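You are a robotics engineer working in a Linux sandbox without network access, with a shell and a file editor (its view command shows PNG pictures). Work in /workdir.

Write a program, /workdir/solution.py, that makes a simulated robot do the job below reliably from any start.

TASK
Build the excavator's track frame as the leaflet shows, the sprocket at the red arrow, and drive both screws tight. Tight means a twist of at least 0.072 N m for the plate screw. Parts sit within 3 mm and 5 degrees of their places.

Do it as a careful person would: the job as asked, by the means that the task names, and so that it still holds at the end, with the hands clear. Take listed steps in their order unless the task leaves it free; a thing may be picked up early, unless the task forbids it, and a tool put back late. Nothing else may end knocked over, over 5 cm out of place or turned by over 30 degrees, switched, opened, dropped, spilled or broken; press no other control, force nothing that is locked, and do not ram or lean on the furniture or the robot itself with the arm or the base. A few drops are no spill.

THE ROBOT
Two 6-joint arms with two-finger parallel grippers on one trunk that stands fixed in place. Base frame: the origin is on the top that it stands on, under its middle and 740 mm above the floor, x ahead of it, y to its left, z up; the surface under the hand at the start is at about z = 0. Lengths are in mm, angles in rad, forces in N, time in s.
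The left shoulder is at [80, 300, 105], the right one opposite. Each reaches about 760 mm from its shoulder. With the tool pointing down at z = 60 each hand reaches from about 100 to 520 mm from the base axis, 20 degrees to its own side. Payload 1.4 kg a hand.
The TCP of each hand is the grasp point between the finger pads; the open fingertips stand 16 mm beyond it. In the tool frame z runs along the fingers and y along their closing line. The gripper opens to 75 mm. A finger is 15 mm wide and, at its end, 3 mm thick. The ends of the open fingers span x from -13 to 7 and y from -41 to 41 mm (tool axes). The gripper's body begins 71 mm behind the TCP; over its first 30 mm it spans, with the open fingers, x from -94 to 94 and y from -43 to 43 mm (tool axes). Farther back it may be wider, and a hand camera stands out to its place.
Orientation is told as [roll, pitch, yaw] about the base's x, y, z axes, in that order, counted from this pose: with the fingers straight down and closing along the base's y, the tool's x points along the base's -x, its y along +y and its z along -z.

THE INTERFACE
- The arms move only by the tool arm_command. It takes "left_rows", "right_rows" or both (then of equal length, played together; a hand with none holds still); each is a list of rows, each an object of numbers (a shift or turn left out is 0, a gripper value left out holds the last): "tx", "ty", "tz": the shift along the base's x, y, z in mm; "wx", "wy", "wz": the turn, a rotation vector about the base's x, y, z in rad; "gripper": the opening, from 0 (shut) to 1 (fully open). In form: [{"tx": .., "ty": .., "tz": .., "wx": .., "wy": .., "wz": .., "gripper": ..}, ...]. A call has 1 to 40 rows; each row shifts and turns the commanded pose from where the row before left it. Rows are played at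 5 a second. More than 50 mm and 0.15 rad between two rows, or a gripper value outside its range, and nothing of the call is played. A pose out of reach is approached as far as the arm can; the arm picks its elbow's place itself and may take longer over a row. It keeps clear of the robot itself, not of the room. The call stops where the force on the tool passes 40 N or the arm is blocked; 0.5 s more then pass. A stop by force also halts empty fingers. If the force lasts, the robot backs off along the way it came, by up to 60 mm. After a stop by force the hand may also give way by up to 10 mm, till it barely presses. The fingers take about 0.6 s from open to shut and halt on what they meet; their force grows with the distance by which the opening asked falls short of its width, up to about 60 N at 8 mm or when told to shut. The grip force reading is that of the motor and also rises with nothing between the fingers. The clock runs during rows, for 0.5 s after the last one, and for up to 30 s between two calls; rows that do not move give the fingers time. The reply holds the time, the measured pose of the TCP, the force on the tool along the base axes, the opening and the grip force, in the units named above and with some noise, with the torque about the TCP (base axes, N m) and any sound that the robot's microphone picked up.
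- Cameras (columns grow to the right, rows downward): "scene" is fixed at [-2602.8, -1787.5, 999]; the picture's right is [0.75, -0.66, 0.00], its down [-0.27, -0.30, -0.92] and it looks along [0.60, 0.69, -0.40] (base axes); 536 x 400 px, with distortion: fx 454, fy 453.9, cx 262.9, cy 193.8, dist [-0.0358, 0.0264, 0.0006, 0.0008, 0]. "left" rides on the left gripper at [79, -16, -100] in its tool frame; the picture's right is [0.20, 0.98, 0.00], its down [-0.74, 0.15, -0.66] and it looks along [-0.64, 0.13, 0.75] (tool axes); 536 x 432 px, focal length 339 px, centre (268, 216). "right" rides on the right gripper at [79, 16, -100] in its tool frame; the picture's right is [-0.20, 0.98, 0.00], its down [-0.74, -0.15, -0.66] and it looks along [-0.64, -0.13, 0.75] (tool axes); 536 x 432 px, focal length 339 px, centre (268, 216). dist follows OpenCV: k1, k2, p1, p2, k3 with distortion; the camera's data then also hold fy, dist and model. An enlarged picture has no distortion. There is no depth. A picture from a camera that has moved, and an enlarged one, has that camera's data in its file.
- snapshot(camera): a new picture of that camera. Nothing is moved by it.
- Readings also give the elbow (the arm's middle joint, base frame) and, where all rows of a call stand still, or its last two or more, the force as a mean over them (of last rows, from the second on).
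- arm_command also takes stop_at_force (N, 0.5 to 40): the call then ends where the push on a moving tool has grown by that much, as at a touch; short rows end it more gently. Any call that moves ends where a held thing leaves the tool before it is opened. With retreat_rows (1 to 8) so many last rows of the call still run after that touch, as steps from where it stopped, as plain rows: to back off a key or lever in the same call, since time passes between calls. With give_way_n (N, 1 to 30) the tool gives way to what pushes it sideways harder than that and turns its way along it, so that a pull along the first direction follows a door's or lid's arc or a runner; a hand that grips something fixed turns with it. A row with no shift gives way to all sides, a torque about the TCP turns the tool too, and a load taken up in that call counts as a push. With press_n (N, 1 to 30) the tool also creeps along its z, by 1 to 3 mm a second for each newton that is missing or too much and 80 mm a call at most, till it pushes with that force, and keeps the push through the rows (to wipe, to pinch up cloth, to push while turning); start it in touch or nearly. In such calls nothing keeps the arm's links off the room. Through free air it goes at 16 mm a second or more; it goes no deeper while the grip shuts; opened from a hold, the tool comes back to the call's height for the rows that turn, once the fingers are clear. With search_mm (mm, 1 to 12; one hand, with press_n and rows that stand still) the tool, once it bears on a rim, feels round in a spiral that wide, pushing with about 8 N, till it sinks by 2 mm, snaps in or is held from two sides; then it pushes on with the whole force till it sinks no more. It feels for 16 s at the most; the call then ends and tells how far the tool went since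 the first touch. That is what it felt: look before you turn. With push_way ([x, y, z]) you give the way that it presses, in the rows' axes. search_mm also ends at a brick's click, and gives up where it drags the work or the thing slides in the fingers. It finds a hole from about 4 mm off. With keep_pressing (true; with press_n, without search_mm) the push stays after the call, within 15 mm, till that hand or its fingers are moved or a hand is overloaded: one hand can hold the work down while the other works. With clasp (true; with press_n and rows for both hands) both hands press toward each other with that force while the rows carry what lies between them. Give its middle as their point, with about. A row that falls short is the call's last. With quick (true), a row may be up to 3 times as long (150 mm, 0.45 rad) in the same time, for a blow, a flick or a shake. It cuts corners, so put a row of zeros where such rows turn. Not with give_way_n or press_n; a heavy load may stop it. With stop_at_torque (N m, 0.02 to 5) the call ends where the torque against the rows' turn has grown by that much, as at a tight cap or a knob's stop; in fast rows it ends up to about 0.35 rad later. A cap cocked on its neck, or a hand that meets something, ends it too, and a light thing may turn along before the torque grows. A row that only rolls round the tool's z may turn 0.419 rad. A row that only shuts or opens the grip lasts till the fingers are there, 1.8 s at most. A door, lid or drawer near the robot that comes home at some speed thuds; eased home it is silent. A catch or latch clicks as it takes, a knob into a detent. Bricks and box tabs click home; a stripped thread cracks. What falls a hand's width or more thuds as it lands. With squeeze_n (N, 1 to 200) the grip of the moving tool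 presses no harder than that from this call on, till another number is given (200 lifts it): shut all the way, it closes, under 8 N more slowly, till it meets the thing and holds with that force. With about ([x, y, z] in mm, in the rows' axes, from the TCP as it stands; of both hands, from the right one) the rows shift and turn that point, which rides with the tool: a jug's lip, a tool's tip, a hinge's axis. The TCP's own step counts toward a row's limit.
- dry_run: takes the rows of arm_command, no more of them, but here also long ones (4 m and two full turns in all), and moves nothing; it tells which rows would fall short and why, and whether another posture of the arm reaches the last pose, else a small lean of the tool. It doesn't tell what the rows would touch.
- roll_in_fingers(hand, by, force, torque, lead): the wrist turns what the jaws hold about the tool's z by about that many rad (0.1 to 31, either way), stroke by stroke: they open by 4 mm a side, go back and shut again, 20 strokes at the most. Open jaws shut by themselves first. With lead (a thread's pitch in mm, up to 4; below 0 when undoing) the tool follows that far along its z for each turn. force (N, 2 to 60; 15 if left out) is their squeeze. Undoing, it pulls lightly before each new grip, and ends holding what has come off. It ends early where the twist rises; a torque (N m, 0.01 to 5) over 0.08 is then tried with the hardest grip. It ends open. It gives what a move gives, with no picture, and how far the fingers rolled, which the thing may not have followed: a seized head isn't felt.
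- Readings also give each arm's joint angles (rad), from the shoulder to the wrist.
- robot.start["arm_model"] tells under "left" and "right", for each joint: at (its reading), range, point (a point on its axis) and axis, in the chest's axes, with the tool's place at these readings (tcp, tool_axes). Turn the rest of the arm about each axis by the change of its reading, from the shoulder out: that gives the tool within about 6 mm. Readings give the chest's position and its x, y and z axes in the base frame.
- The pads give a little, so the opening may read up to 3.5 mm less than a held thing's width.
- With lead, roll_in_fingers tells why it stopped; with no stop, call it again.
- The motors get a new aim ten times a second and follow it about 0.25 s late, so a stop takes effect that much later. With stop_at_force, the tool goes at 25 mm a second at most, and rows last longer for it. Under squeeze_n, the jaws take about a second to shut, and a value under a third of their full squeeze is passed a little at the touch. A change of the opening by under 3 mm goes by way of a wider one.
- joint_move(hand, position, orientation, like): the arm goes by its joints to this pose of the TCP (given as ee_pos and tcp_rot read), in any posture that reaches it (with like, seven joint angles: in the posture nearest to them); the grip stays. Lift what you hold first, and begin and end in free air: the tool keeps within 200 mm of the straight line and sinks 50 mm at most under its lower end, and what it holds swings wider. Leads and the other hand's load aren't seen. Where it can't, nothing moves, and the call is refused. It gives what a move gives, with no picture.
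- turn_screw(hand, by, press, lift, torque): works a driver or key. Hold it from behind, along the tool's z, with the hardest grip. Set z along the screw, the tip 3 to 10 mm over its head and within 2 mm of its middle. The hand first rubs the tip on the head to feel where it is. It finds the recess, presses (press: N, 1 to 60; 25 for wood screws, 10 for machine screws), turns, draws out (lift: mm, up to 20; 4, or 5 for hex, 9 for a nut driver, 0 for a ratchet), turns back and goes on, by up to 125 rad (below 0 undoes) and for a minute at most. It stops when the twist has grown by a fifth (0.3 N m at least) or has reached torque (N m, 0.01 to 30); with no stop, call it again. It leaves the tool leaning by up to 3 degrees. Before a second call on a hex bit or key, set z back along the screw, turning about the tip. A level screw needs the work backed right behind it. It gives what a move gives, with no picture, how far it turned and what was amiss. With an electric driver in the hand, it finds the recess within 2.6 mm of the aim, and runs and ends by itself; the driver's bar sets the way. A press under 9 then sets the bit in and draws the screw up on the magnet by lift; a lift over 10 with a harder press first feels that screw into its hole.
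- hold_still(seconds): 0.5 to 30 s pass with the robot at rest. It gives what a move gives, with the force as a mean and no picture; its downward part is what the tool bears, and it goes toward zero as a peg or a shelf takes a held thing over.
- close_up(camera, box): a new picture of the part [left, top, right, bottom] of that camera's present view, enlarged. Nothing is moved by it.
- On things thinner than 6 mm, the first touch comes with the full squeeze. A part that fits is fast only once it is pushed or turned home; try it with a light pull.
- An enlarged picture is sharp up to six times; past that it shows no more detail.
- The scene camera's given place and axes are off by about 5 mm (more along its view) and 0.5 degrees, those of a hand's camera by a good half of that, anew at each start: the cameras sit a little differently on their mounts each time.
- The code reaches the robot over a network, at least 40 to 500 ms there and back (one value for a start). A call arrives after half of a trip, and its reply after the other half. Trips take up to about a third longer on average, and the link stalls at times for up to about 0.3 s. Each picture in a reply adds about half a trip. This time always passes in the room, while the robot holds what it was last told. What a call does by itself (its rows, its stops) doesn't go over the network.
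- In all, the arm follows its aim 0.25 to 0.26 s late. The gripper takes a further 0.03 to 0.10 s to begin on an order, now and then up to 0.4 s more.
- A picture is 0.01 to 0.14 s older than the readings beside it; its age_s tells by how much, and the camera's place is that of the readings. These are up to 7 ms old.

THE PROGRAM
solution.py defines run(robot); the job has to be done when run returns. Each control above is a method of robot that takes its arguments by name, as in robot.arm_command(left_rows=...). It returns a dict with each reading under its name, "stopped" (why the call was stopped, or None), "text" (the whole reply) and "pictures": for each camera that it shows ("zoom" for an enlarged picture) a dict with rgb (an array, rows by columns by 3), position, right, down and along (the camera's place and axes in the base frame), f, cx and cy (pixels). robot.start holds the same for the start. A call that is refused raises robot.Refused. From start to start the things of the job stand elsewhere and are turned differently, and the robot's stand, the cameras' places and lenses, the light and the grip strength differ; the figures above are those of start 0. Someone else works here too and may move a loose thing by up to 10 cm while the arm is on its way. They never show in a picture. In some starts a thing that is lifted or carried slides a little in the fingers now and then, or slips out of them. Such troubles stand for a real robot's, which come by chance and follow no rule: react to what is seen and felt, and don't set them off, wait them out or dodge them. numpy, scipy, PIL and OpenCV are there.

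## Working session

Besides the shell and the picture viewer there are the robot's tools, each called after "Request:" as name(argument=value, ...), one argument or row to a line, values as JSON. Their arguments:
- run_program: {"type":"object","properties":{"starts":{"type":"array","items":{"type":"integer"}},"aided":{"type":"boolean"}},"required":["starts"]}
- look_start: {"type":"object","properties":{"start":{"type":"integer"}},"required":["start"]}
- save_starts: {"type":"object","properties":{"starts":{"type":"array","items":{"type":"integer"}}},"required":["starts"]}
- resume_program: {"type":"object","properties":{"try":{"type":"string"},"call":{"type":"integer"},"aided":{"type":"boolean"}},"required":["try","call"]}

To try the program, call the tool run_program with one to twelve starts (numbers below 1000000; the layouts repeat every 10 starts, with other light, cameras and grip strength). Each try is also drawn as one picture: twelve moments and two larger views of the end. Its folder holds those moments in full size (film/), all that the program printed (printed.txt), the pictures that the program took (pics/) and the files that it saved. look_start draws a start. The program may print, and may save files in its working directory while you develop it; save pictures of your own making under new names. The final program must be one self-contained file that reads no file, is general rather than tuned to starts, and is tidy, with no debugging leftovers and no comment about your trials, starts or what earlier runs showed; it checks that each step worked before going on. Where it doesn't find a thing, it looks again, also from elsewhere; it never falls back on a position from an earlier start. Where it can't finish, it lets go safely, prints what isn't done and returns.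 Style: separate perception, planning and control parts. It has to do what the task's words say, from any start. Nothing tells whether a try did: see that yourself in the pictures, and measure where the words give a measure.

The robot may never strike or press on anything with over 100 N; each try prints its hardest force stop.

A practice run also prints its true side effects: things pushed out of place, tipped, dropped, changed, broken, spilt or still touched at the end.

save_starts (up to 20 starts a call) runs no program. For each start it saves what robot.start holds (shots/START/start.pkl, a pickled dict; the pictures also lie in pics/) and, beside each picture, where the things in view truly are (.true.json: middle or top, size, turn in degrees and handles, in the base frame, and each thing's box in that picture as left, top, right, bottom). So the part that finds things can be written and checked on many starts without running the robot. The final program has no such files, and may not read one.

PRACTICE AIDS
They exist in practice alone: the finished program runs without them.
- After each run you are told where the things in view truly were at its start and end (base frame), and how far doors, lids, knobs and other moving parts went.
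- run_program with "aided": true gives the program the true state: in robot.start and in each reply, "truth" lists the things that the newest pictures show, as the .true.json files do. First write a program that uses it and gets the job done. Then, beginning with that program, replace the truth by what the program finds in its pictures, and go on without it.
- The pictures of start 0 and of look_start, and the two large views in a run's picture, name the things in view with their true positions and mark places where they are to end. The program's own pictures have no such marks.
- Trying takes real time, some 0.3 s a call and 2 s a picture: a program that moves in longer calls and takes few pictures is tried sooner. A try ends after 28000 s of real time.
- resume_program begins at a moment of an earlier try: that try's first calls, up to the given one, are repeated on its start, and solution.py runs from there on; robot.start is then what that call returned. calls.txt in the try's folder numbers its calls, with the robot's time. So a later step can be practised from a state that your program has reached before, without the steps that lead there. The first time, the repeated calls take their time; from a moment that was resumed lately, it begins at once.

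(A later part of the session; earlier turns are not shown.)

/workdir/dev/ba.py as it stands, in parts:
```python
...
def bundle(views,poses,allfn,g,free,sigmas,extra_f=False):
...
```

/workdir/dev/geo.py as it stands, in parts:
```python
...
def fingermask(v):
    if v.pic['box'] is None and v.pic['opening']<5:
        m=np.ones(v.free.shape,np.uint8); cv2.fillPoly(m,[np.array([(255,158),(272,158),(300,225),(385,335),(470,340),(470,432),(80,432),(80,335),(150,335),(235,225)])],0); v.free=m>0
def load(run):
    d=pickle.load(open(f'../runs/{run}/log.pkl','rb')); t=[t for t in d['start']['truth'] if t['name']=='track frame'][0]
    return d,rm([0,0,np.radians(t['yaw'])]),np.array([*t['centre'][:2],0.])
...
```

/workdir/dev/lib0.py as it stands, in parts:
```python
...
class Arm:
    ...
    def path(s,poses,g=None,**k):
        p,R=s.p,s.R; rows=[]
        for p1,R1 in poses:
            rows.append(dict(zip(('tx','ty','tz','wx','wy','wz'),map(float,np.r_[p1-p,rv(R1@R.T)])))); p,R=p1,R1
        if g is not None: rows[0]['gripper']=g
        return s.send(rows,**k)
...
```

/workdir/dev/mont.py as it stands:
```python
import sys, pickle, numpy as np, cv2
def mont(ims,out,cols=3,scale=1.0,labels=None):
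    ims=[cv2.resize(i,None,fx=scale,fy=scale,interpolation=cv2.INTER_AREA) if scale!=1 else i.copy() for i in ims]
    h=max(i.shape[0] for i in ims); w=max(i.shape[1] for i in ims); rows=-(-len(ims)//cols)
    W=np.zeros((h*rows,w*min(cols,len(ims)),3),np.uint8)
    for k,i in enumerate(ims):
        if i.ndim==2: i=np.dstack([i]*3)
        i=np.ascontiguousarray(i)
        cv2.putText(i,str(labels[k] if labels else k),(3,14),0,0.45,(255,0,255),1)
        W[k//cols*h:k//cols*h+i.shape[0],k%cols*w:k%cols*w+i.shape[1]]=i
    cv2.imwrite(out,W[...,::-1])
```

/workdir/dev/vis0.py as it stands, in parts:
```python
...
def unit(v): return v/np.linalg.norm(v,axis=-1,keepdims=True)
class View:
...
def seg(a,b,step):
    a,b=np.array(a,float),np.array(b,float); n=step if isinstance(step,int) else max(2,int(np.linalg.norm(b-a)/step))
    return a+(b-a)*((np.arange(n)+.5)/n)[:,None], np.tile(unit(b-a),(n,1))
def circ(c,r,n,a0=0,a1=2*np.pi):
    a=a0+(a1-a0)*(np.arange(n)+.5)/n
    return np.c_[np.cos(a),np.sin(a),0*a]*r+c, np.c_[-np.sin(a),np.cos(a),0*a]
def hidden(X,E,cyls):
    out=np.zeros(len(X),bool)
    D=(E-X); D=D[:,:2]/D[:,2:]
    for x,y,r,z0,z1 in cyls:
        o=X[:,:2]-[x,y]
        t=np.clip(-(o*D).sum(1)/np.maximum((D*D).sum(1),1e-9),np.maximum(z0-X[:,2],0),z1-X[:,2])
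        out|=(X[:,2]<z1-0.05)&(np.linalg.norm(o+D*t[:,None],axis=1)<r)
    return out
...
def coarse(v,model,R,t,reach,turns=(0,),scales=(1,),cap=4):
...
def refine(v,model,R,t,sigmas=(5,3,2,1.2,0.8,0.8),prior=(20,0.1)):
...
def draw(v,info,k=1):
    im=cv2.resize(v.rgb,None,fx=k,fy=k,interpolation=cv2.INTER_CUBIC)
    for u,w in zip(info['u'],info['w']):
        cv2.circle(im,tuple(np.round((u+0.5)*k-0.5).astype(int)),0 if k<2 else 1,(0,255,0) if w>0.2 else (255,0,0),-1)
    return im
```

View /workdir/pics/a.png

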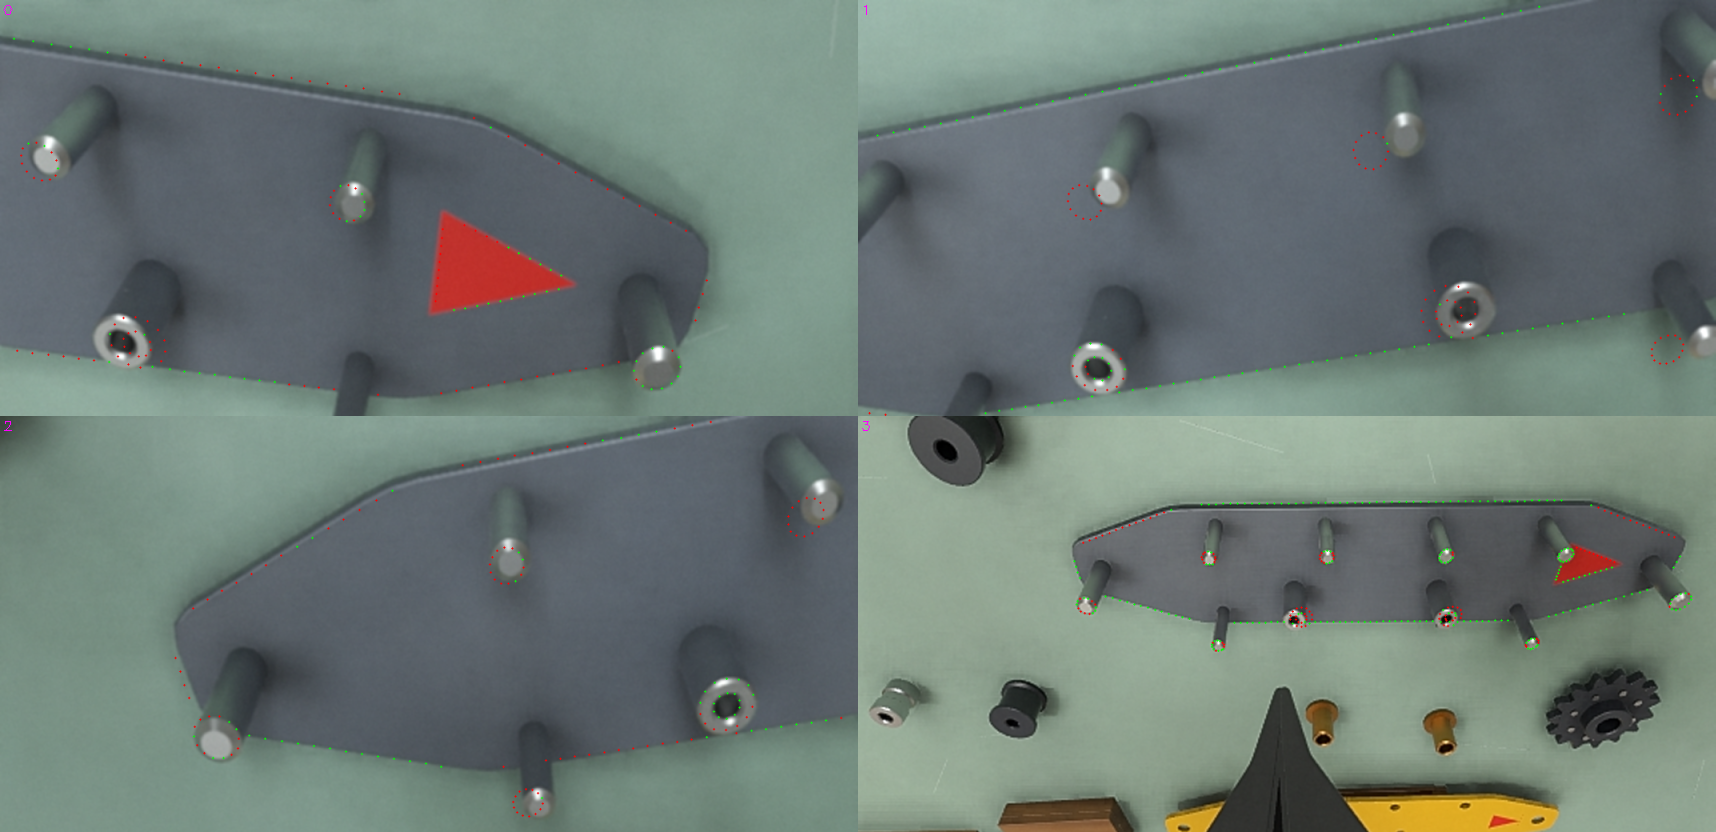

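```bash
cd /workdir/dev; cat > geo2.py <<'EOF'
from ba import *
from geo import load,fingermask,mont
PINS=dict(A1=(-122,0,34,3.9),A2=(122,0,34,3.9),T1=(-69,-20,32.5,2.8),T2=(-23,-20,32.5,2.8),T3=(23,-20,32.5,2.8),T4=(69,-20,32.5,2.8),C1=(-70,22,31.5,2.8),C2=(70,22,31.5,2.8),P1=(-33,11,26.5,5),P2=(33,11,26.5,5))
G=dict(th=4,zr=4,r0=110.5,r1=84,rw=9.7,ry=0,rh=2.35,wa=28,wb=28,xa1=82,xa2=82,xb1=82,xb2=82,ea1=11,ea2=11,eb1=11,eb2=11,L1=134,L2=134,z0=0)
for k,v in PINS.items(): G.update({k+'x':v[0],k+'y':v[1],k+'h':v[2],k+'r':v[3]})
def frame_all(g,E):
    globals().update(g); parts=[]; vis=[]
    poly=[(-xa1,-wa),(xa2,-wa),(L2,-ea2),(L2,eb2),(xb2,wb),(-xb1,wb),(-L1,eb1),(-L1,-ea1)]
    for k,(A,B) in enumerate(zip(poly,poly[1:]+poly[:1])):
        A,B=np.array(A,float),np.array(B,float); d=unit(B-A); nrm=np.array([d[1],-d[0]]); n=[40,12,4,12][k%4]
        facing=(E[:2]-A)@nrm/E[2]
        X,T=seg([*(A+d*6),th],[*(B-d*6),th],n); parts.append((X,T)); vis.append(np.full(n,facing<0.0))
        X,T=seg([*(A+d*6),z0],[*(B-d*6),z0],n); parts.append((X,T)); vis.append(np.full(n,facing>0.0))
    tri=[(-r0,ry,zr),(-r1,ry-rw,zr),(-r1,ry+rw,zr)]
    for A,B in zip(tri,tri[1:]+tri[:1]):
        A,B=np.array(A),np.array(B); parts.append(seg(A+(B-A)*.1,B-(B-A)*.1,10)); vis.append(np.ones(10,bool))
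    pins=[(g[k+'x'],g[k+'y'],g[k+'r'],g[k+'h']) for k in PINS]
    for x,y,r,h in pins: parts.append(circ([x,y,h],r,14)); vis.append(np.ones(14,bool))
    for x,y,r,h in pins[-2:]: parts.append(circ([x,y,h+0.5],rh,10)); vis.append(np.ones(10,bool))
    X,T=np.vstack([q[0] for q in parts]),np.vstack([q[1] for q in parts])
    return X,T,np.concatenate(vis)&~hidden(X,E,[(x,y,r+1,0,h-.1) for x,y,r,h in pins])
def frame_model(g):
    def m(E):
        X,T,v=frame_all(g,E); return X[v],T[v]
    return m
if __name__=='__main__':
    # triangulate pin tops from clicks first
    _,P=pickle.load(open('geo1.pkl','rb')); D={r:load(r)[0] for r in set(k[0] for k in P)}
    P=pickle.load(open('poses0.pkl','rb'))
    keys=[k for k in P if D[k[0]]['pics'][k[1]]['tag']!='step'][::2]; views=[View(D[r]['pics'][k]) for r,k in keys]
    for v in views: fingermask(v)
    poses=[P[k] for k in keys]; g=dict(G)
    free=[k for k in G if k not in('z0','L1','L2','wa','wb')]
    g,poses=bundle(views,poses,frame_all,g,[k for k in free if k[-1] in 'xy' or k[0] in 'xe' or k in('r0','r1')],[4,4,4,3,3,3])
    for it in range(2):
        poses=[refine(v,frame_model(g),*coarse(v,frame_model(g),R,t,12,np.radians([-1,0,1]),(0.98,1,1.02)),sigmas=(3,2,1.2,1))[:2] for v,(R,t) in zip(views,poses)]
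        g,poses=bundle(views,poses,frame_all,g,[k for k in free if k not in('th','zr')],[3,2,2,1.5,1,1,1,0.8])
    pickle.dump((g,dict(zip(keys,poses))),open('geo2.pkl','wb'))
    ims=[draw(v,refine(v,frame_model(g),R,t,(0.8,))[2],2)[:520] for v,(R,t) in list(zip(views,poses))[0:2]+list(zip(views,poses))[17:19]]
    mont(ims,'../pics/a.png',2,0.8)
EOF
time python3 geo2.py
```

```text
good 0.696 {'r0': 111.97, 'r1': 83.89, 'ry': -1.75, 'xa1': 88.81, 'xa2': 87.85, 'xb1': 80.31, 'xb2': 80.15, 'ea1': 13.16, 'ea2': 12.92, 'eb1': 9.16, 'eb2': 9.26, 'A1x': -122.76, 'A1y': -1.36, 'A2x': 122.19, 'A2y': -1.14, 'T1x': -69.29, 'T1y': -20.87, 'T2x': -23.22, 'T2y': -20.83, 'T3x': 22.92, 'T3y': -20.9, 'T4x': 69.27, 'T4y': -20.91, 'C1x': -69.99, 'C1y': 21.33, 'C2x': 70.02, 'C2y': 21.37, 'P1x': -31.22, 'P1y': 10.66, 'P2x': 35.23, 'P2y': 10.69}
good 0.838 {'r0': 110.87, 'r1': 83.55, 'rw': 10.1, 'ry': -1.8, 'rh': 2.23, 'xa1': 88.43, 'xa2': 87.82, 'xb1': 80.06, 'xb2': 80.07, 'ea1': 12.91, 'ea2': 12.87, 'eb1': 8.86, 'eb2': 9.13, 'A1x': -122.96, 'A1y': -1.58, 'A1h': 33.23, 'A1r': 3.96, 'A2x': 122.12, 'A2y': -1.68, 'A2h': 33.84, 'A2r': 3.94, 'T1x': -69.89, 'T1y': -20.66, 'T1h': 30.58, 'T1r': 2.89, 'T2x': -23.65, 'T2y': -20.71, 'T2h': 30.65, 'T2r': 2.78, 'T3x': 22.67, 'T3y': -20.74, 'T3h': 30.75, 'T3r': 2.7, 'T4x': 69.01, 'T4y': -20.81, 'T4h': 30.85, 'T4r': 2.63, 'C1x': -70.11, 'C1y': 21.58, 'C1h': 30.32, 'C1r': 2.37, 'C2x': 70.08, 'C2y': 21.51, 'C2h': 30.76, 'C2r': 2.73, 'P1x': -30.63, 'P1y': 10.5, 'P1h': 26.95, 'P1r': 4.87, 'P2x': 35.71, 'P2y': 10.44, 'P2h': 27.33, 'P2r': 4.83}
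good 0.838 {'r0': 110.75, 'r1': 83.44, 'rw': 10.11, 'ry': -1.81, 'rh': 2.24, 'xa1': 88.32, 'xa2': 87.83, 'xb1': 80.01, 'xb2': 80.08, 'ea1': 12.88, 'ea2': 12.84, 'eb1': 8.84, 'eb2': 9.13, 'A1x': -122.79, 'A1y': -1.68, 'A1h': 33.28, 'A1r': 3.96, 'A2x': 122.1, 'A2y': -1.77, 'A2h': 33.86, 'A2r': 3.95, 'T1x': -69.71, 'T1y': -20.75, 'T1h': 30.62, 'T1r': 2.89, 'T2x': -23.52, 'T2y': -20.79, 'T2h': 30.68, 'T2r': 2.77, 'T3x': 22.74, 'T3y': -20.83, 'T3h': 30.78, 'T3r': 2.71, 'T4x': 68.96, 'T4y': -20.8, 'T4h': 30.75, 'T4r': 2.64, 'C1x': -69.79, 'C1y': 21.22, 'C1h': 30.4, 'C1r': 2.15, 'C2x': 70.02, 'C2y': 21.53, 'C2h': 30.77, 'C2r': 2.81, 'P1x': -30.42, 'P1y': 10.31, 'P1h': 27.19, 'P1r': 4.87, 'P2x': 35.8, 'P2y': 10.29, 'P2h': 27.46, 'P2r': 4.82}
real	1m3.515s
user	1m3.044s
sys	0m0.643s
```

View /workdir/pics/a.png

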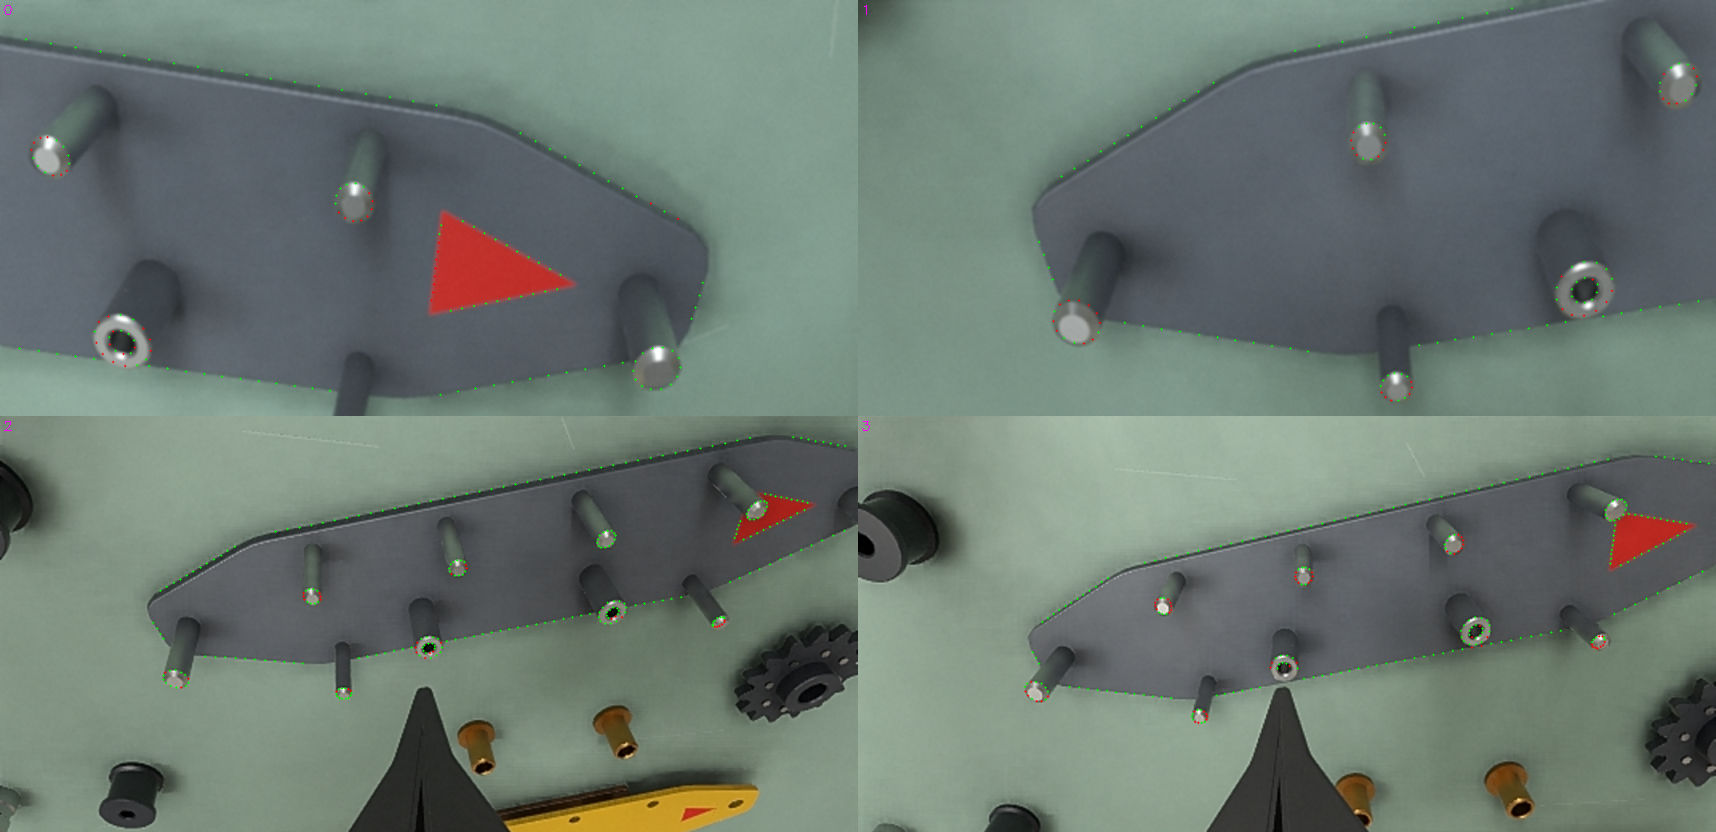

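```bash
cd /workdir/dev; cat > geo3.py <<'EOF'
from geo2 import *
g=dict(G); g.update(r0=111,r1=83.5,rw=10,ry=-2,rh=2.25,xa1=88,xa2=88,xb1=80,xb2=80,ea1=13,ea2=13,eb1=9,eb2=9)
for k,v in dict(A1=(-122,-2,34,3.95),A2=(122,-2,34,3.95),T1=(-69,-21,31,2.8),T2=(-23,-21,31,2.8),T3=(23,-21,31,2.8),T4=(69,-21,31,2.8),C1=(-70,21,31,2.8),C2=(70,21,31,2.8),P1=(-30,10,27.4,4.85),P2=(36,10,27.4,4.85)).items(): g.update({k+'x':v[0],k+'y':v[1],k+'h':v[2],k+'r':v[3]})
if __name__=='__main__':
    out={}
    for run in ('007_start20','007_start7'):
        d,FR,Ft=load(run); out[run]=[]
        for k,p in enumerate(d['pics']):
            v=View(p); fingermask(v); R,t=v.R.T@FR,v.R.T@(Ft-v.C)
            R,t=coarse(v,frame_model(g),R,t,int(0.16*v.f),np.radians(np.arange(-6,7,1.5)),(0.92,0.96,1,1.04,1.08))
            R,t,info=refine(v,frame_model(g),R,t)
            R,t=coarse(v,frame_model(g),R,t,10,np.radians([-1,0,1]),(0.98,1,1.02))
            R,t,info=refine(v,frame_model(g),R,t,(3,2,1.2,0.8,0.8))
            out[run].append(dict(R=R,t=t,H=info['H'],good=info['good'],**{a:p[a] for a in('q','p','tag')},Rt=p['R'],C=v.C,CR=v.R))
            print(round(info['good'],2),end=' ')
    pickle.dump(out,open('poses3.pkl','wb'))
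EOF
python3 geo3.py; cat > errm.py <<'EOF'
from geo import *
P=pickle.load(open('poses3.pkl','rb'))
np.set_printoptions(linewidth=200,suppress=True,precision=2)
for run,obs in P.items():
    d,FR,Ft=load(run); A=Arm(None,'right',d['start']); obs=[o for o in obs if o['good']>0.7]
    def axes(q):
        R=np.eye(3); t=np.zeros(3); out=[]
        for i in A.idx:
            a=unit(A.ax[i]); out.append((R@a,R@A.pt[i]+t)); Ri=rm(a*(q[i]-A.at[i])); t=t+R@(A.pt[i]-Ri@A.pt[i]); R=R@Ri
        return out
    for o in obs:
        ax=axes(o['q']); o['J']=np.array([np.r_[np.cross(a,o['C']-p),a] for a,p in ax]).T
        pts=[(ax[1][1]+ax[2][1])/2,(ax[2][1]+ax[3][1])/2,ax[4][1],o['p']-o['Rt'][:,2]*110-o['Rt'][:,0]*30]; ms=[1.4,1.0,0.8,0.9]; last=[1,2,4,5]
        o['tau']=np.array([sum(m*np.cross(c-p,[0,0,-9.81e-3])@a for c,m,l in zip(pts,ms,last) if l>=j) for j,(a,p) in enumerate(ax)])
        o['ax']=ax
    for j,o in enumerate(obs): o['dir']=np.sign(o['q']-obs[j-1]['q'])[A.idx]
    def res(x,terms):
        r=[]; raw=[]
        for o in obs:
            if o['tag']=='step' and o is not [a for a in obs if a['tag']=='step'][0]: continue
            dq=x[9:15].copy(); k=15; q=o['q'][A.idx]
            for t in terms:
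                f={'tau':o['tau'],'sgn':np.tanh(o['tau']*10),'dir':o['dir'],'q':q-q0,'sin':np.sin(q),'cos':np.cos(q),'s2':np.sin(2*q),'c2':np.cos(2*q)}[t]; dq+=x[k:k+6]*f; k+=6
            e=np.eye(3); tt=np.zeros(3)
            for (a,p),dd in zip(o['ax'],dq):
                Ri=rm(a*dd); tt=tt+e@(p-Ri@p); e=e@Ri
            C=e@(o['C']+o['Rt']@x[3:6])+tt; CR=e@o['Rt']@rm(x[6:9])@o['Rt'].T@o['CR']
            R,t=CR.T@rm([0,0,x[2]])@FR,CR.T@(Ft+[x[0],x[1],0]-C)
            ee=np.r_[t-o['t'],rv(R@o['R'].T)]; raw.append(ee)
            r.append(ee/np.array([.5,.5,.5,.004,.004,.004]))
        res.raw=np.array(raw)
        return np.r_[np.ravel(r),x[:2]/0.4,x[2]/0.005,x[3:6]/3,x[6:9]/0.01,x[9:]/0.05]
    q0=np.mean([o['q'][A.idx] for o in obs],0)
    for terms in ((),('tau',),('tau','sgn'),('tau','dir'),('tau','q'),('tau','sin','cos'),('tau','sin','cos','sgn','dir','s2','c2')):
        r=least_squares(res,np.zeros(15+6*len(terms)),args=(terms,),loss='soft_l1',max_nfev=12,x_scale='jac'); res(r.x,terms)
        print(run,terms,len(res.raw),'rms mm',res.raw[:,:3].std(0),'deg',np.degrees(res.raw[:,3:].std(0)),'mount',r.x[3:6],np.degrees(r.x[6:9]))
        print('    ',np.degrees(r.x[9:]).reshape(-1,6).round(2).tolist())
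EOF
python3 errm.py
```

```text
0.89 0.93 0.84 0.95 0.92 0.96 0.89 0.92 0.96 0.96 0.96 0.97 0.97 0.97 0.95 0.91 0.92 0.86 0.92 0.92 0.9 0.92 0.94 0.93 0.91 0.96 0.94 0.94 0.88 0.95 0.93 0.92 0.93 0.9 0.92 0.95 0.93 0.89 0.82 0.78 0.88 0.81 0.8 0.74 0.94 0.93 0.93 0.91 0.93 0.94 0.94 0.95 0.93 0.93 0.93 0.92 0.93 0.95 0.93 0.93 0.95 0.93 0.94 0.93 0.92 0.93 0.94 0.95 0.94 0.83 0.95 0.84 0.95 0.91 0.97 0.95 0.9 0.91 0.93 0.94 0.94 0.95 0.94 0.81 0.94 0.98 0.93 0.89 0.91 0.91 0.95 0.95 0.87 0.94 0.95 0.93 0.95 0.91 0.95 0.93 0.95 0.82 0.93 0.9 0.76 0.91 0.84 0.89 0.9 0.94 0.88 0.92 0.89 0.94 0.94 0.94 0.95 0.93 0.94 0.96 0.96 0.95 0.95 0.97 0.95 0.95 0.95 0.95 0.95 0.96 0.94 0.96 0.95 0.95 0.94 0.94 0.94 0.94 007_start20 () 45 rms mm [0.7  0.74 1.05] deg [0.52 0.36 0.39] mount [ 2.46  2.71 -2.1 ] [ 0.59 -0.1   0.  ]
     [[0.35, -0.35, 0.6, -2.18, 1.44, 2.98]]
007_start20 ('tau',) 45 rms mm [0.47 0.72 0.95] deg [0.47 0.32 0.29] mount [ 1.71  2.77 -5.91] [ 0.57 -0.19 -0.01]
     [[0.48, -0.74, 3.03, -3.18, 1.5, 2.77], [0.0, 0.06, -0.23, 0.29, -1.87, -2.95]]
007_start20 ('tau', 'sgn') 45 rms mm [0.42 0.69 0.9 ] deg [0.48 0.32 0.29] mount [ 1.78  2.71 -6.55] [ 0.57 -0.18 -0.03]
     [[0.54, -0.41, 1.75, -3.33, 1.5, 2.8], [-0.0, 0.05, -0.28, 0.16, -2.64, -0.03], [0.0, -0.38, 1.75, 0.12, 0.18, -0.38]]
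007_start20 ('tau', 'dir') 45 rms mm [0.46 0.73 0.93] deg [0.45 0.32 0.27] mount [ 1.63  2.75 -5.63] [ 0.56 -0.18 -0.03]
     [[0.46, -0.71, 2.76, -3.12, 1.53, 2.72], [0.0, 0.06, -0.2, 0.23, -1.93, -3.78], [-0.08, -0.03, 0.01, -0.02, -0.06, 0.05]]
007_start20 ('tau', 'q') 45 rms mm [0.5  0.69 0.91] deg [0.45 0.3  0.29] mount [ 1.91  2.7  -5.89] [ 0.56 -0.13 -0.01]
     [[0.44, -1.09, 3.1, -3.2, 1.53, 2.8], [0.0, 0.14, -0.26, 0.28, -0.83, -3.61], [-0.07, -0.53, 0.25, 0.02, 0.51, -0.06]]
007_start20 ('tau', 'sin', 'cos') 45 rms mm [0.5  0.63 0.83] deg [0.46 0.33 0.29] mount [ 1.9   2.68 -4.85] [ 0.58 -0.14 -0.01]
     [[-0.07, -0.1, 0.79, -2.08, 1.17, 3.05], [-0.0, 0.03, -0.09, 0.13, -0.95, -3.45], [0.27, 0.44, 0.82, -0.83, 0.37, -0.05], [0.68, -0.34, -0.66, -0.19, -0.34, -0.24]]
007_start20 ('tau', 'sin', 'cos', 'sgn', 'dir', 's2', 'c2') 45 rms mm [0.41 0.65 0.78] deg [0.44 0.33 0.24] mount [ 1.88  2.53 -6.46] [ 0.55 -0.13 -0.05]
     [[-0.21, -0.63, 1.17, -2.29, 1.42, 2.98], [0.0, 0.23, -0.24, 0.1, -0.88, -0.18], [-0.37, -1.09, 0.72, -1.65, 0.1, -0.02], [1.34, -0.5, -1.3, -0.97, -0.96, -0.19], [-0.0, -0.63, 1.17, 0.13, -0.02, -0.48], [-0.07, -0.04, 0.01, -0.02, -0.07, 0.02], [0.09, -0.13, 0.65, 0.64, 0.23, -0.04], [-0.62, 0.17, -0.02, -0.56, -0.05, -0.04]]
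007_start7 () 45 rms mm [0.88 0.69 0.84] deg [0.33 0.24 0.29] mount [ 1.23 -0.22 -2.23] [-0.3  -0.36  0.08]
     [[2.03, -0.27, 0.69, 0.01, 3.77, 0.8]]
007_start7 ('tau',) 45 rms mm [0.65 0.55 0.56] deg [0.26 0.19 0.24] mount [ 0.84 -0.3  -2.15] [-0.31 -0.37  0.05]
     [[1.93, -0.27, 0.87, -0.26, 3.71, 0.83], [-0.0, -0.0, -0.03, 0.48, -0.88, -1.9]]
007_start7 ('tau', 'sgn') 45 rms mm [0.63 0.45 0.52] deg [0.25 0.18 0.22] mount [ 0.84 -0.3  -2.28] [-0.28 -0.4   0.03]
     [[1.91, -2.81, 0.64, -0.31, 3.67, 0.82], [-0.0, -0.01, -0.08, 0.31, -1.49, -0.36], [0.0, 2.58, 0.64, 0.13, 0.12, -0.2]]
007_start7 ('tau', 'dir') 45 rms mm [0.62 0.51 0.57] deg [0.24 0.19 0.24] mount [ 0.82 -0.3  -2.44] [-0.32 -0.39  0.05]
     [[1.92, -0.28, 0.84, -0.33, 3.72, 0.85], [-0.0, 0.01, -0.01, 0.47, -1.01, -2.19], [-0.05, -0.0, 0.02, 0.04, -0.02, -0.02]]
007_start7 ('tau', 'q') 45 rms mm [0.48 0.46 0.56] deg [0.24 0.2  0.24] mount [ 0.91 -0.33 -3.85] [-0.3  -0.32  0.07]
     [[1.9, 0.47, 0.23, -0.71, 3.77, 0.83], [-0.0, -0.14, 0.14, 0.5, -0.04, -4.01], [-0.21, 1.41, 0.19, 0.67, 0.55, -0.01]]
007_start7 ('tau', 'sin', 'cos') 45 rms mm [0.38 0.44 0.46] deg [0.22 0.2  0.24] mount [ 0.99 -0.29 -3.79] [-0.32 -0.36  0.08]
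     [[1.28, -0.4, 0.24, -1.14, 4.55, 0.78], [0.0, -0.09, 0.1, 0.57, -0.05, -3.93], [0.06, 1.01, 0.27, 0.65, -0.79, -0.02], [0.52, 0.61, -0.3, -0.48, -0.37, -0.04]]
007_start7 ('tau', 'sin', 'cos', 'sgn', 'dir', 's2', 'c2') 45 rms mm [0.35 0.37 0.38] deg [0.2  0.19 0.2 ] mount [ 0.89 -0.37 -4.32] [-0.29 -0.35  0.07]
     [[0.93, -2.33, 0.59, -0.99, 2.89, 0.9], [-0.0, -0.04, -0.03, 0.53, -0.3, -0.4], [0.11, 0.1, 0.08, 0.34, 1.44, -0.06], [1.45, -0.75, -1.34, -2.4, -1.77, -0.31], [0.0, 2.58, 0.59, 0.09, -0.01, -0.36], [-0.05, -0.01, -0.0, -0.0, -0.04, 0.05], [-0.08, 0.13, 0.69, 1.1, 0.72, -0.01], [-0.46, 0.44, -0.16, 0.06, 0.68, 0.15]]
```

```bash
mkdir -p /workdir/src; cd /workdir/src; cat > a_geometry.py <<'EOF'
"""Builds the excavator's track frame as its leaflet shows and drives both screws tight.

Parts of this file: geometry, the known shapes, the arm model, perception, planning, control, the job.
Lengths are in mm and angles in rad.  A pose is a 4 x 4 matrix.
"""
import itertools
from dataclasses import dataclass, field

import cv2
import numpy as np
from scipy.spatial.transform import Rotation

# ======================================================================================================
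# Geometry
# ======================================================================================================

UP = np.array([0.0, 0.0, 1.0])
FINGERS_DOWN = np.diag([-1.0, 1.0, -1.0])


def unit(v):
    return v / np.maximum(np.linalg.norm(v, axis=-1, keepdims=True), 1e-12)


def norm(v):
    return float(np.linalg.norm(v))


def wrap(angle):
    return (angle + np.pi) % (2 * np.pi) - np.pi


def cross(a, b):
    return np.array([a[1] * b[2] - a[2] * b[1], a[2] * b[0] - a[0] * b[2], a[0] * b[1] - a[1] * b[0]])


def turn(vector):
    """The rotation matrix of a rotation vector."""
    x, y, z = vector
    angle = (x * x + y * y + z * z) ** 0.5
    if angle < 1e-12:
        return np.eye(3)
    k = np.array([[0, -z, y], [z, 0, -x], [-y, x, 0]]) / angle
    return np.eye(3) + np.sin(angle) * k + (1 - np.cos(angle)) * k @ k


def turn_of(matrix):
    """The rotation vector of a rotation matrix."""
    return Rotation.from_matrix(matrix[:3, :3]).as_rotvec()


def turn_between(a, b):
    """The least rotation that takes direction a to direction b."""
    axis = cross(a, b)
    return turn(unit(axis) * np.arctan2(norm(axis), np.dot(a, b)))


def pose(position=(0, 0, 0), rotation=None):
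    result = np.eye(4)
    result[:3, 3] = position
    if rotation is not None:
        result[:3, :3] = rotation
    return result


def flat_pose(x, y, yaw=0.0, z=0.0):
    return pose((x, y, z), turn((0, 0, yaw)))


def inverse(p):
    return pose(-p[:3, :3].T @ p[:3, 3], p[:3, :3].T)


def apply(p, points):
    return np.asarray(points, float) @ p[:3, :3].T + p[:3, 3]


def shifted(p, shift):
    return pose(p[:3, 3] + shift, p[:3, :3])


def turned_about(point, rotation):
    return pose(point - rotation @ point, rotation)


def nudged(p, step):
    """The pose shifted by step[:3] and turned about its own origin by step[3:]."""
    return pose(p[:3, 3] + step[:3], turn(step[3:]) @ p[:3, :3])


def difference(a, b):
    """The step that nudges pose b onto pose a."""
    return np.concatenate([a[:3, 3] - b[:3, 3], turn_of(a[:3, :3] @ b[:3, :3].T)])


def yaw_of(p):
    return float(np.arctan2(p[1, 0], p[0, 0]))


def lean_of(p):
    return float(np.arccos(np.clip(p[2, 2], -1, 1)))


def heading(angle):
    return np.array([np.cos(angle), np.sin(angle), 0.0])


def hand_rotation(yaw, tilt=0.0):
    """Fingers down and closing level, the camera facing along yaw, the tips swung forward by tilt."""
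    return turn((0, 0, yaw)) @ turn((0, -tilt, 0)) @ FINGERS_DOWN
EOF
cat > c_arm.py <<'EOF'
from a_geometry import *
# ======================================================================================================
# The arm model
# ======================================================================================================

JOINTS = [0, 1, 3, 4, 5, 6]
WRIST_AT_REST = np.pi / 2


class ArmModel:
    """An arm's kinematics, and the errors that lie between its motor readings and where it really is.

    errors holds six joint offsets, six joint compliances, and the shift and turn of the camera on its mount.
    """

    ERROR_SPREAD = np.r_[np.radians([2, 1.5, 1.5, 2.5, 2.5, 2.5]), np.radians([0.01, 0.05, 0.1, 0.4, 1.0, 2.0]),
                         [2.5] * 3, [0.006] * 3]

    def __init__(self, start, side):
        model = start["arm_model"][side]
        chest = pose(start["chest position"], np.array(start["chest axes"]).T)
        self.rest = np.array(model["at"])[JOINTS]
        self.low, self.high = np.array(model["range"])[JOINTS].T
        self.points = apply(chest, model["point"])[JOINTS]
        self.axes = unit(np.array(model["axis"])[JOINTS] @ chest[:3, :3].T)
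        self.rest_tool = chest @ pose(model["tcp"], Rotation.from_matrix(np.array(model["tool_axes"]).T).as_matrix())
        self.base = self.points[0] * [1, 1, 0]
        self.mount = pose((79, 16 if side == "right" else -16, -100), self._camera_axes(side))
        self.errors = np.zeros(18)

    @staticmethod
    def _camera_axes(side):
        return turn((0, 0, 0.2 if side == "right" else -0.2)) @ turn((0, -0.7185, 0)) @ turn((0, 0, np.pi / 2))

    def forward(self, q):
        """The tool's pose, and a point on and the direction of each joint's axis."""
        rotation, shift = np.eye(3), np.zeros(3)
        points, axes = np.empty((6, 3)), np.empty((6, 3))
        for i in range(6):
            points[i], axes[i] = rotation @ self.points[i] + shift, rotation @ self.axes[i]
            rotation = rotation @ turn(self.axes[i] * (q[i] - self.rest[i]))
            shift = points[i] - rotation @ self.points[i]
        return pose(shift, rotation) @ self.rest_tool, points, axes

    def posture(self, q):
        """The joint axes at these readings, with the torque that the arm's weight puts on each."""
        tool, points, axes = self.forward(q)
        masses = np.array([(points[1] + points[2]) / 2, (points[2] + points[3]) / 2, points[4],
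                           apply(tool, (-30, 0, -110))])
        weights = np.array([13.7, 9.8, 7.8, 8.8]) / 1000
        carried = np.array([1, 2, 4, 5]) >= np.arange(6)[:, None]
        levers = np.cross(masses - points[:, None], -UP)
        return points, axes, (np.einsum("jmk,jk->jm", levers, axes) * carried) @ weights

    def bend(self, posture, errors=None):
        """The motion that takes the tool from where it is read to where it is."""
        errors = self.errors if errors is None else errors
        points, axes, torques = posture
        motion = np.eye(4)
        for point, axis, angle in zip(points, axes, errors[:6] + errors[6:12] * torques):
            motion = motion @ turned_about(point, turn(axis * angle))
        return motion

    def camera_on_tool(self, errors=None):
        return nudged(self.mount, (self.errors if errors is None else errors)[12:])

    def real_tool(self, q):
        return self.bend(self.posture(q)) @ self.forward(q)[0]

    def azimuth(self, point):
        return float(np.arctan2(point[1] - self.base[1], point[0] - self.base[0]))

    def radius(self, point):
        return norm(np.asarray(point)[:2] - self.base[:2])

    def solve(self, tool, near=None, margin=0.02):
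        """The joint readings that really put the tool there, or None where it is out of reach."""
        if near is None:
            wrist = apply(tool, (-43, 0, -166))
            near = np.array([self.azimuth(wrist) * self.axes[0, 2], 0.4, 1.6, 1.0, WRIST_AT_REST, 0.0])
        q = np.array(near, float)
        weights = np.array([1, 1, 1, 200, 200, 200])
        for _ in range(25):
            now, points, axes = self.forward(q)
            miss = difference(tool, now) * weights
            if norm(miss) < 0.02:
                q = q - self.errors[:6]
                q = q - self.errors[6:12] * self.posture(q)[2]
                return q if np.all((q > self.low + margin) & (q < self.high - margin)) else None
            jacobian = np.vstack([np.cross(axes, now[:3, 3] - points).T, 200 * axes.T])
            step = np.linalg.solve(jacobian.T @ jacobian + np.eye(6), jacobian.T @ miss)
            q = np.clip(q + step * min(1, 0.6 / np.abs(step).max()), self.low - 0.3, self.high + 0.3)
        return None
EOF
cd /workdir/dev; python3 -c "
import sys; sys.path.insert(0,'../src')
from c_arm import *
import pickle,time
np.set_printoptions(suppress=True,precision=4)
for h in ('left','right'):
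  Ms=[]
  for r in ('004_start0','005_start1','005_start2'):
    d=pickle.load(open(f'../runs/{r}/log.pkl','rb'))
    m=ArmModel(d['start'],h)
    for p in d['pics']:
        if p['hand']==h:
            M=inverse(pose(p['p'],p['R']))@pose(p['position'],np.array([p['right'],p['down'],p['along']]).T); Ms.append(difference(M,m.mount))
  print(h,np.mean(Ms,0),np.std(Ms,0))
t=time.time(); q=m.solve(pose((300,-100,50),hand_rotation(1.0,0.2))); print(q,time.time()-t); print(m.forward(q)[0])
"
```

```text
left [-0.4829 -0.7352 -0.351   0.0011  0.002  -0.0043] [0.6934 0.98   0.5777 0.0013 0.0012 0.0013]
right [-0.4633  0.1614  0.1144 -0.0005  0.0026  0.0038] [0.4895 0.5442 0.3002 0.0015 0.0013 0.0016]
[ 0.7041  0.1757  1.9187  0.8557  1.5128 -0.2905] 0.0012459754943847656
[[  -0.5295   -0.8415    0.1073  300.    ]
 [  -0.8247    0.5403    0.1672 -100.    ]
 [  -0.1987   -0.       -0.9801   50.    ]
 [   0.        0.        0.        1.    ]]
```

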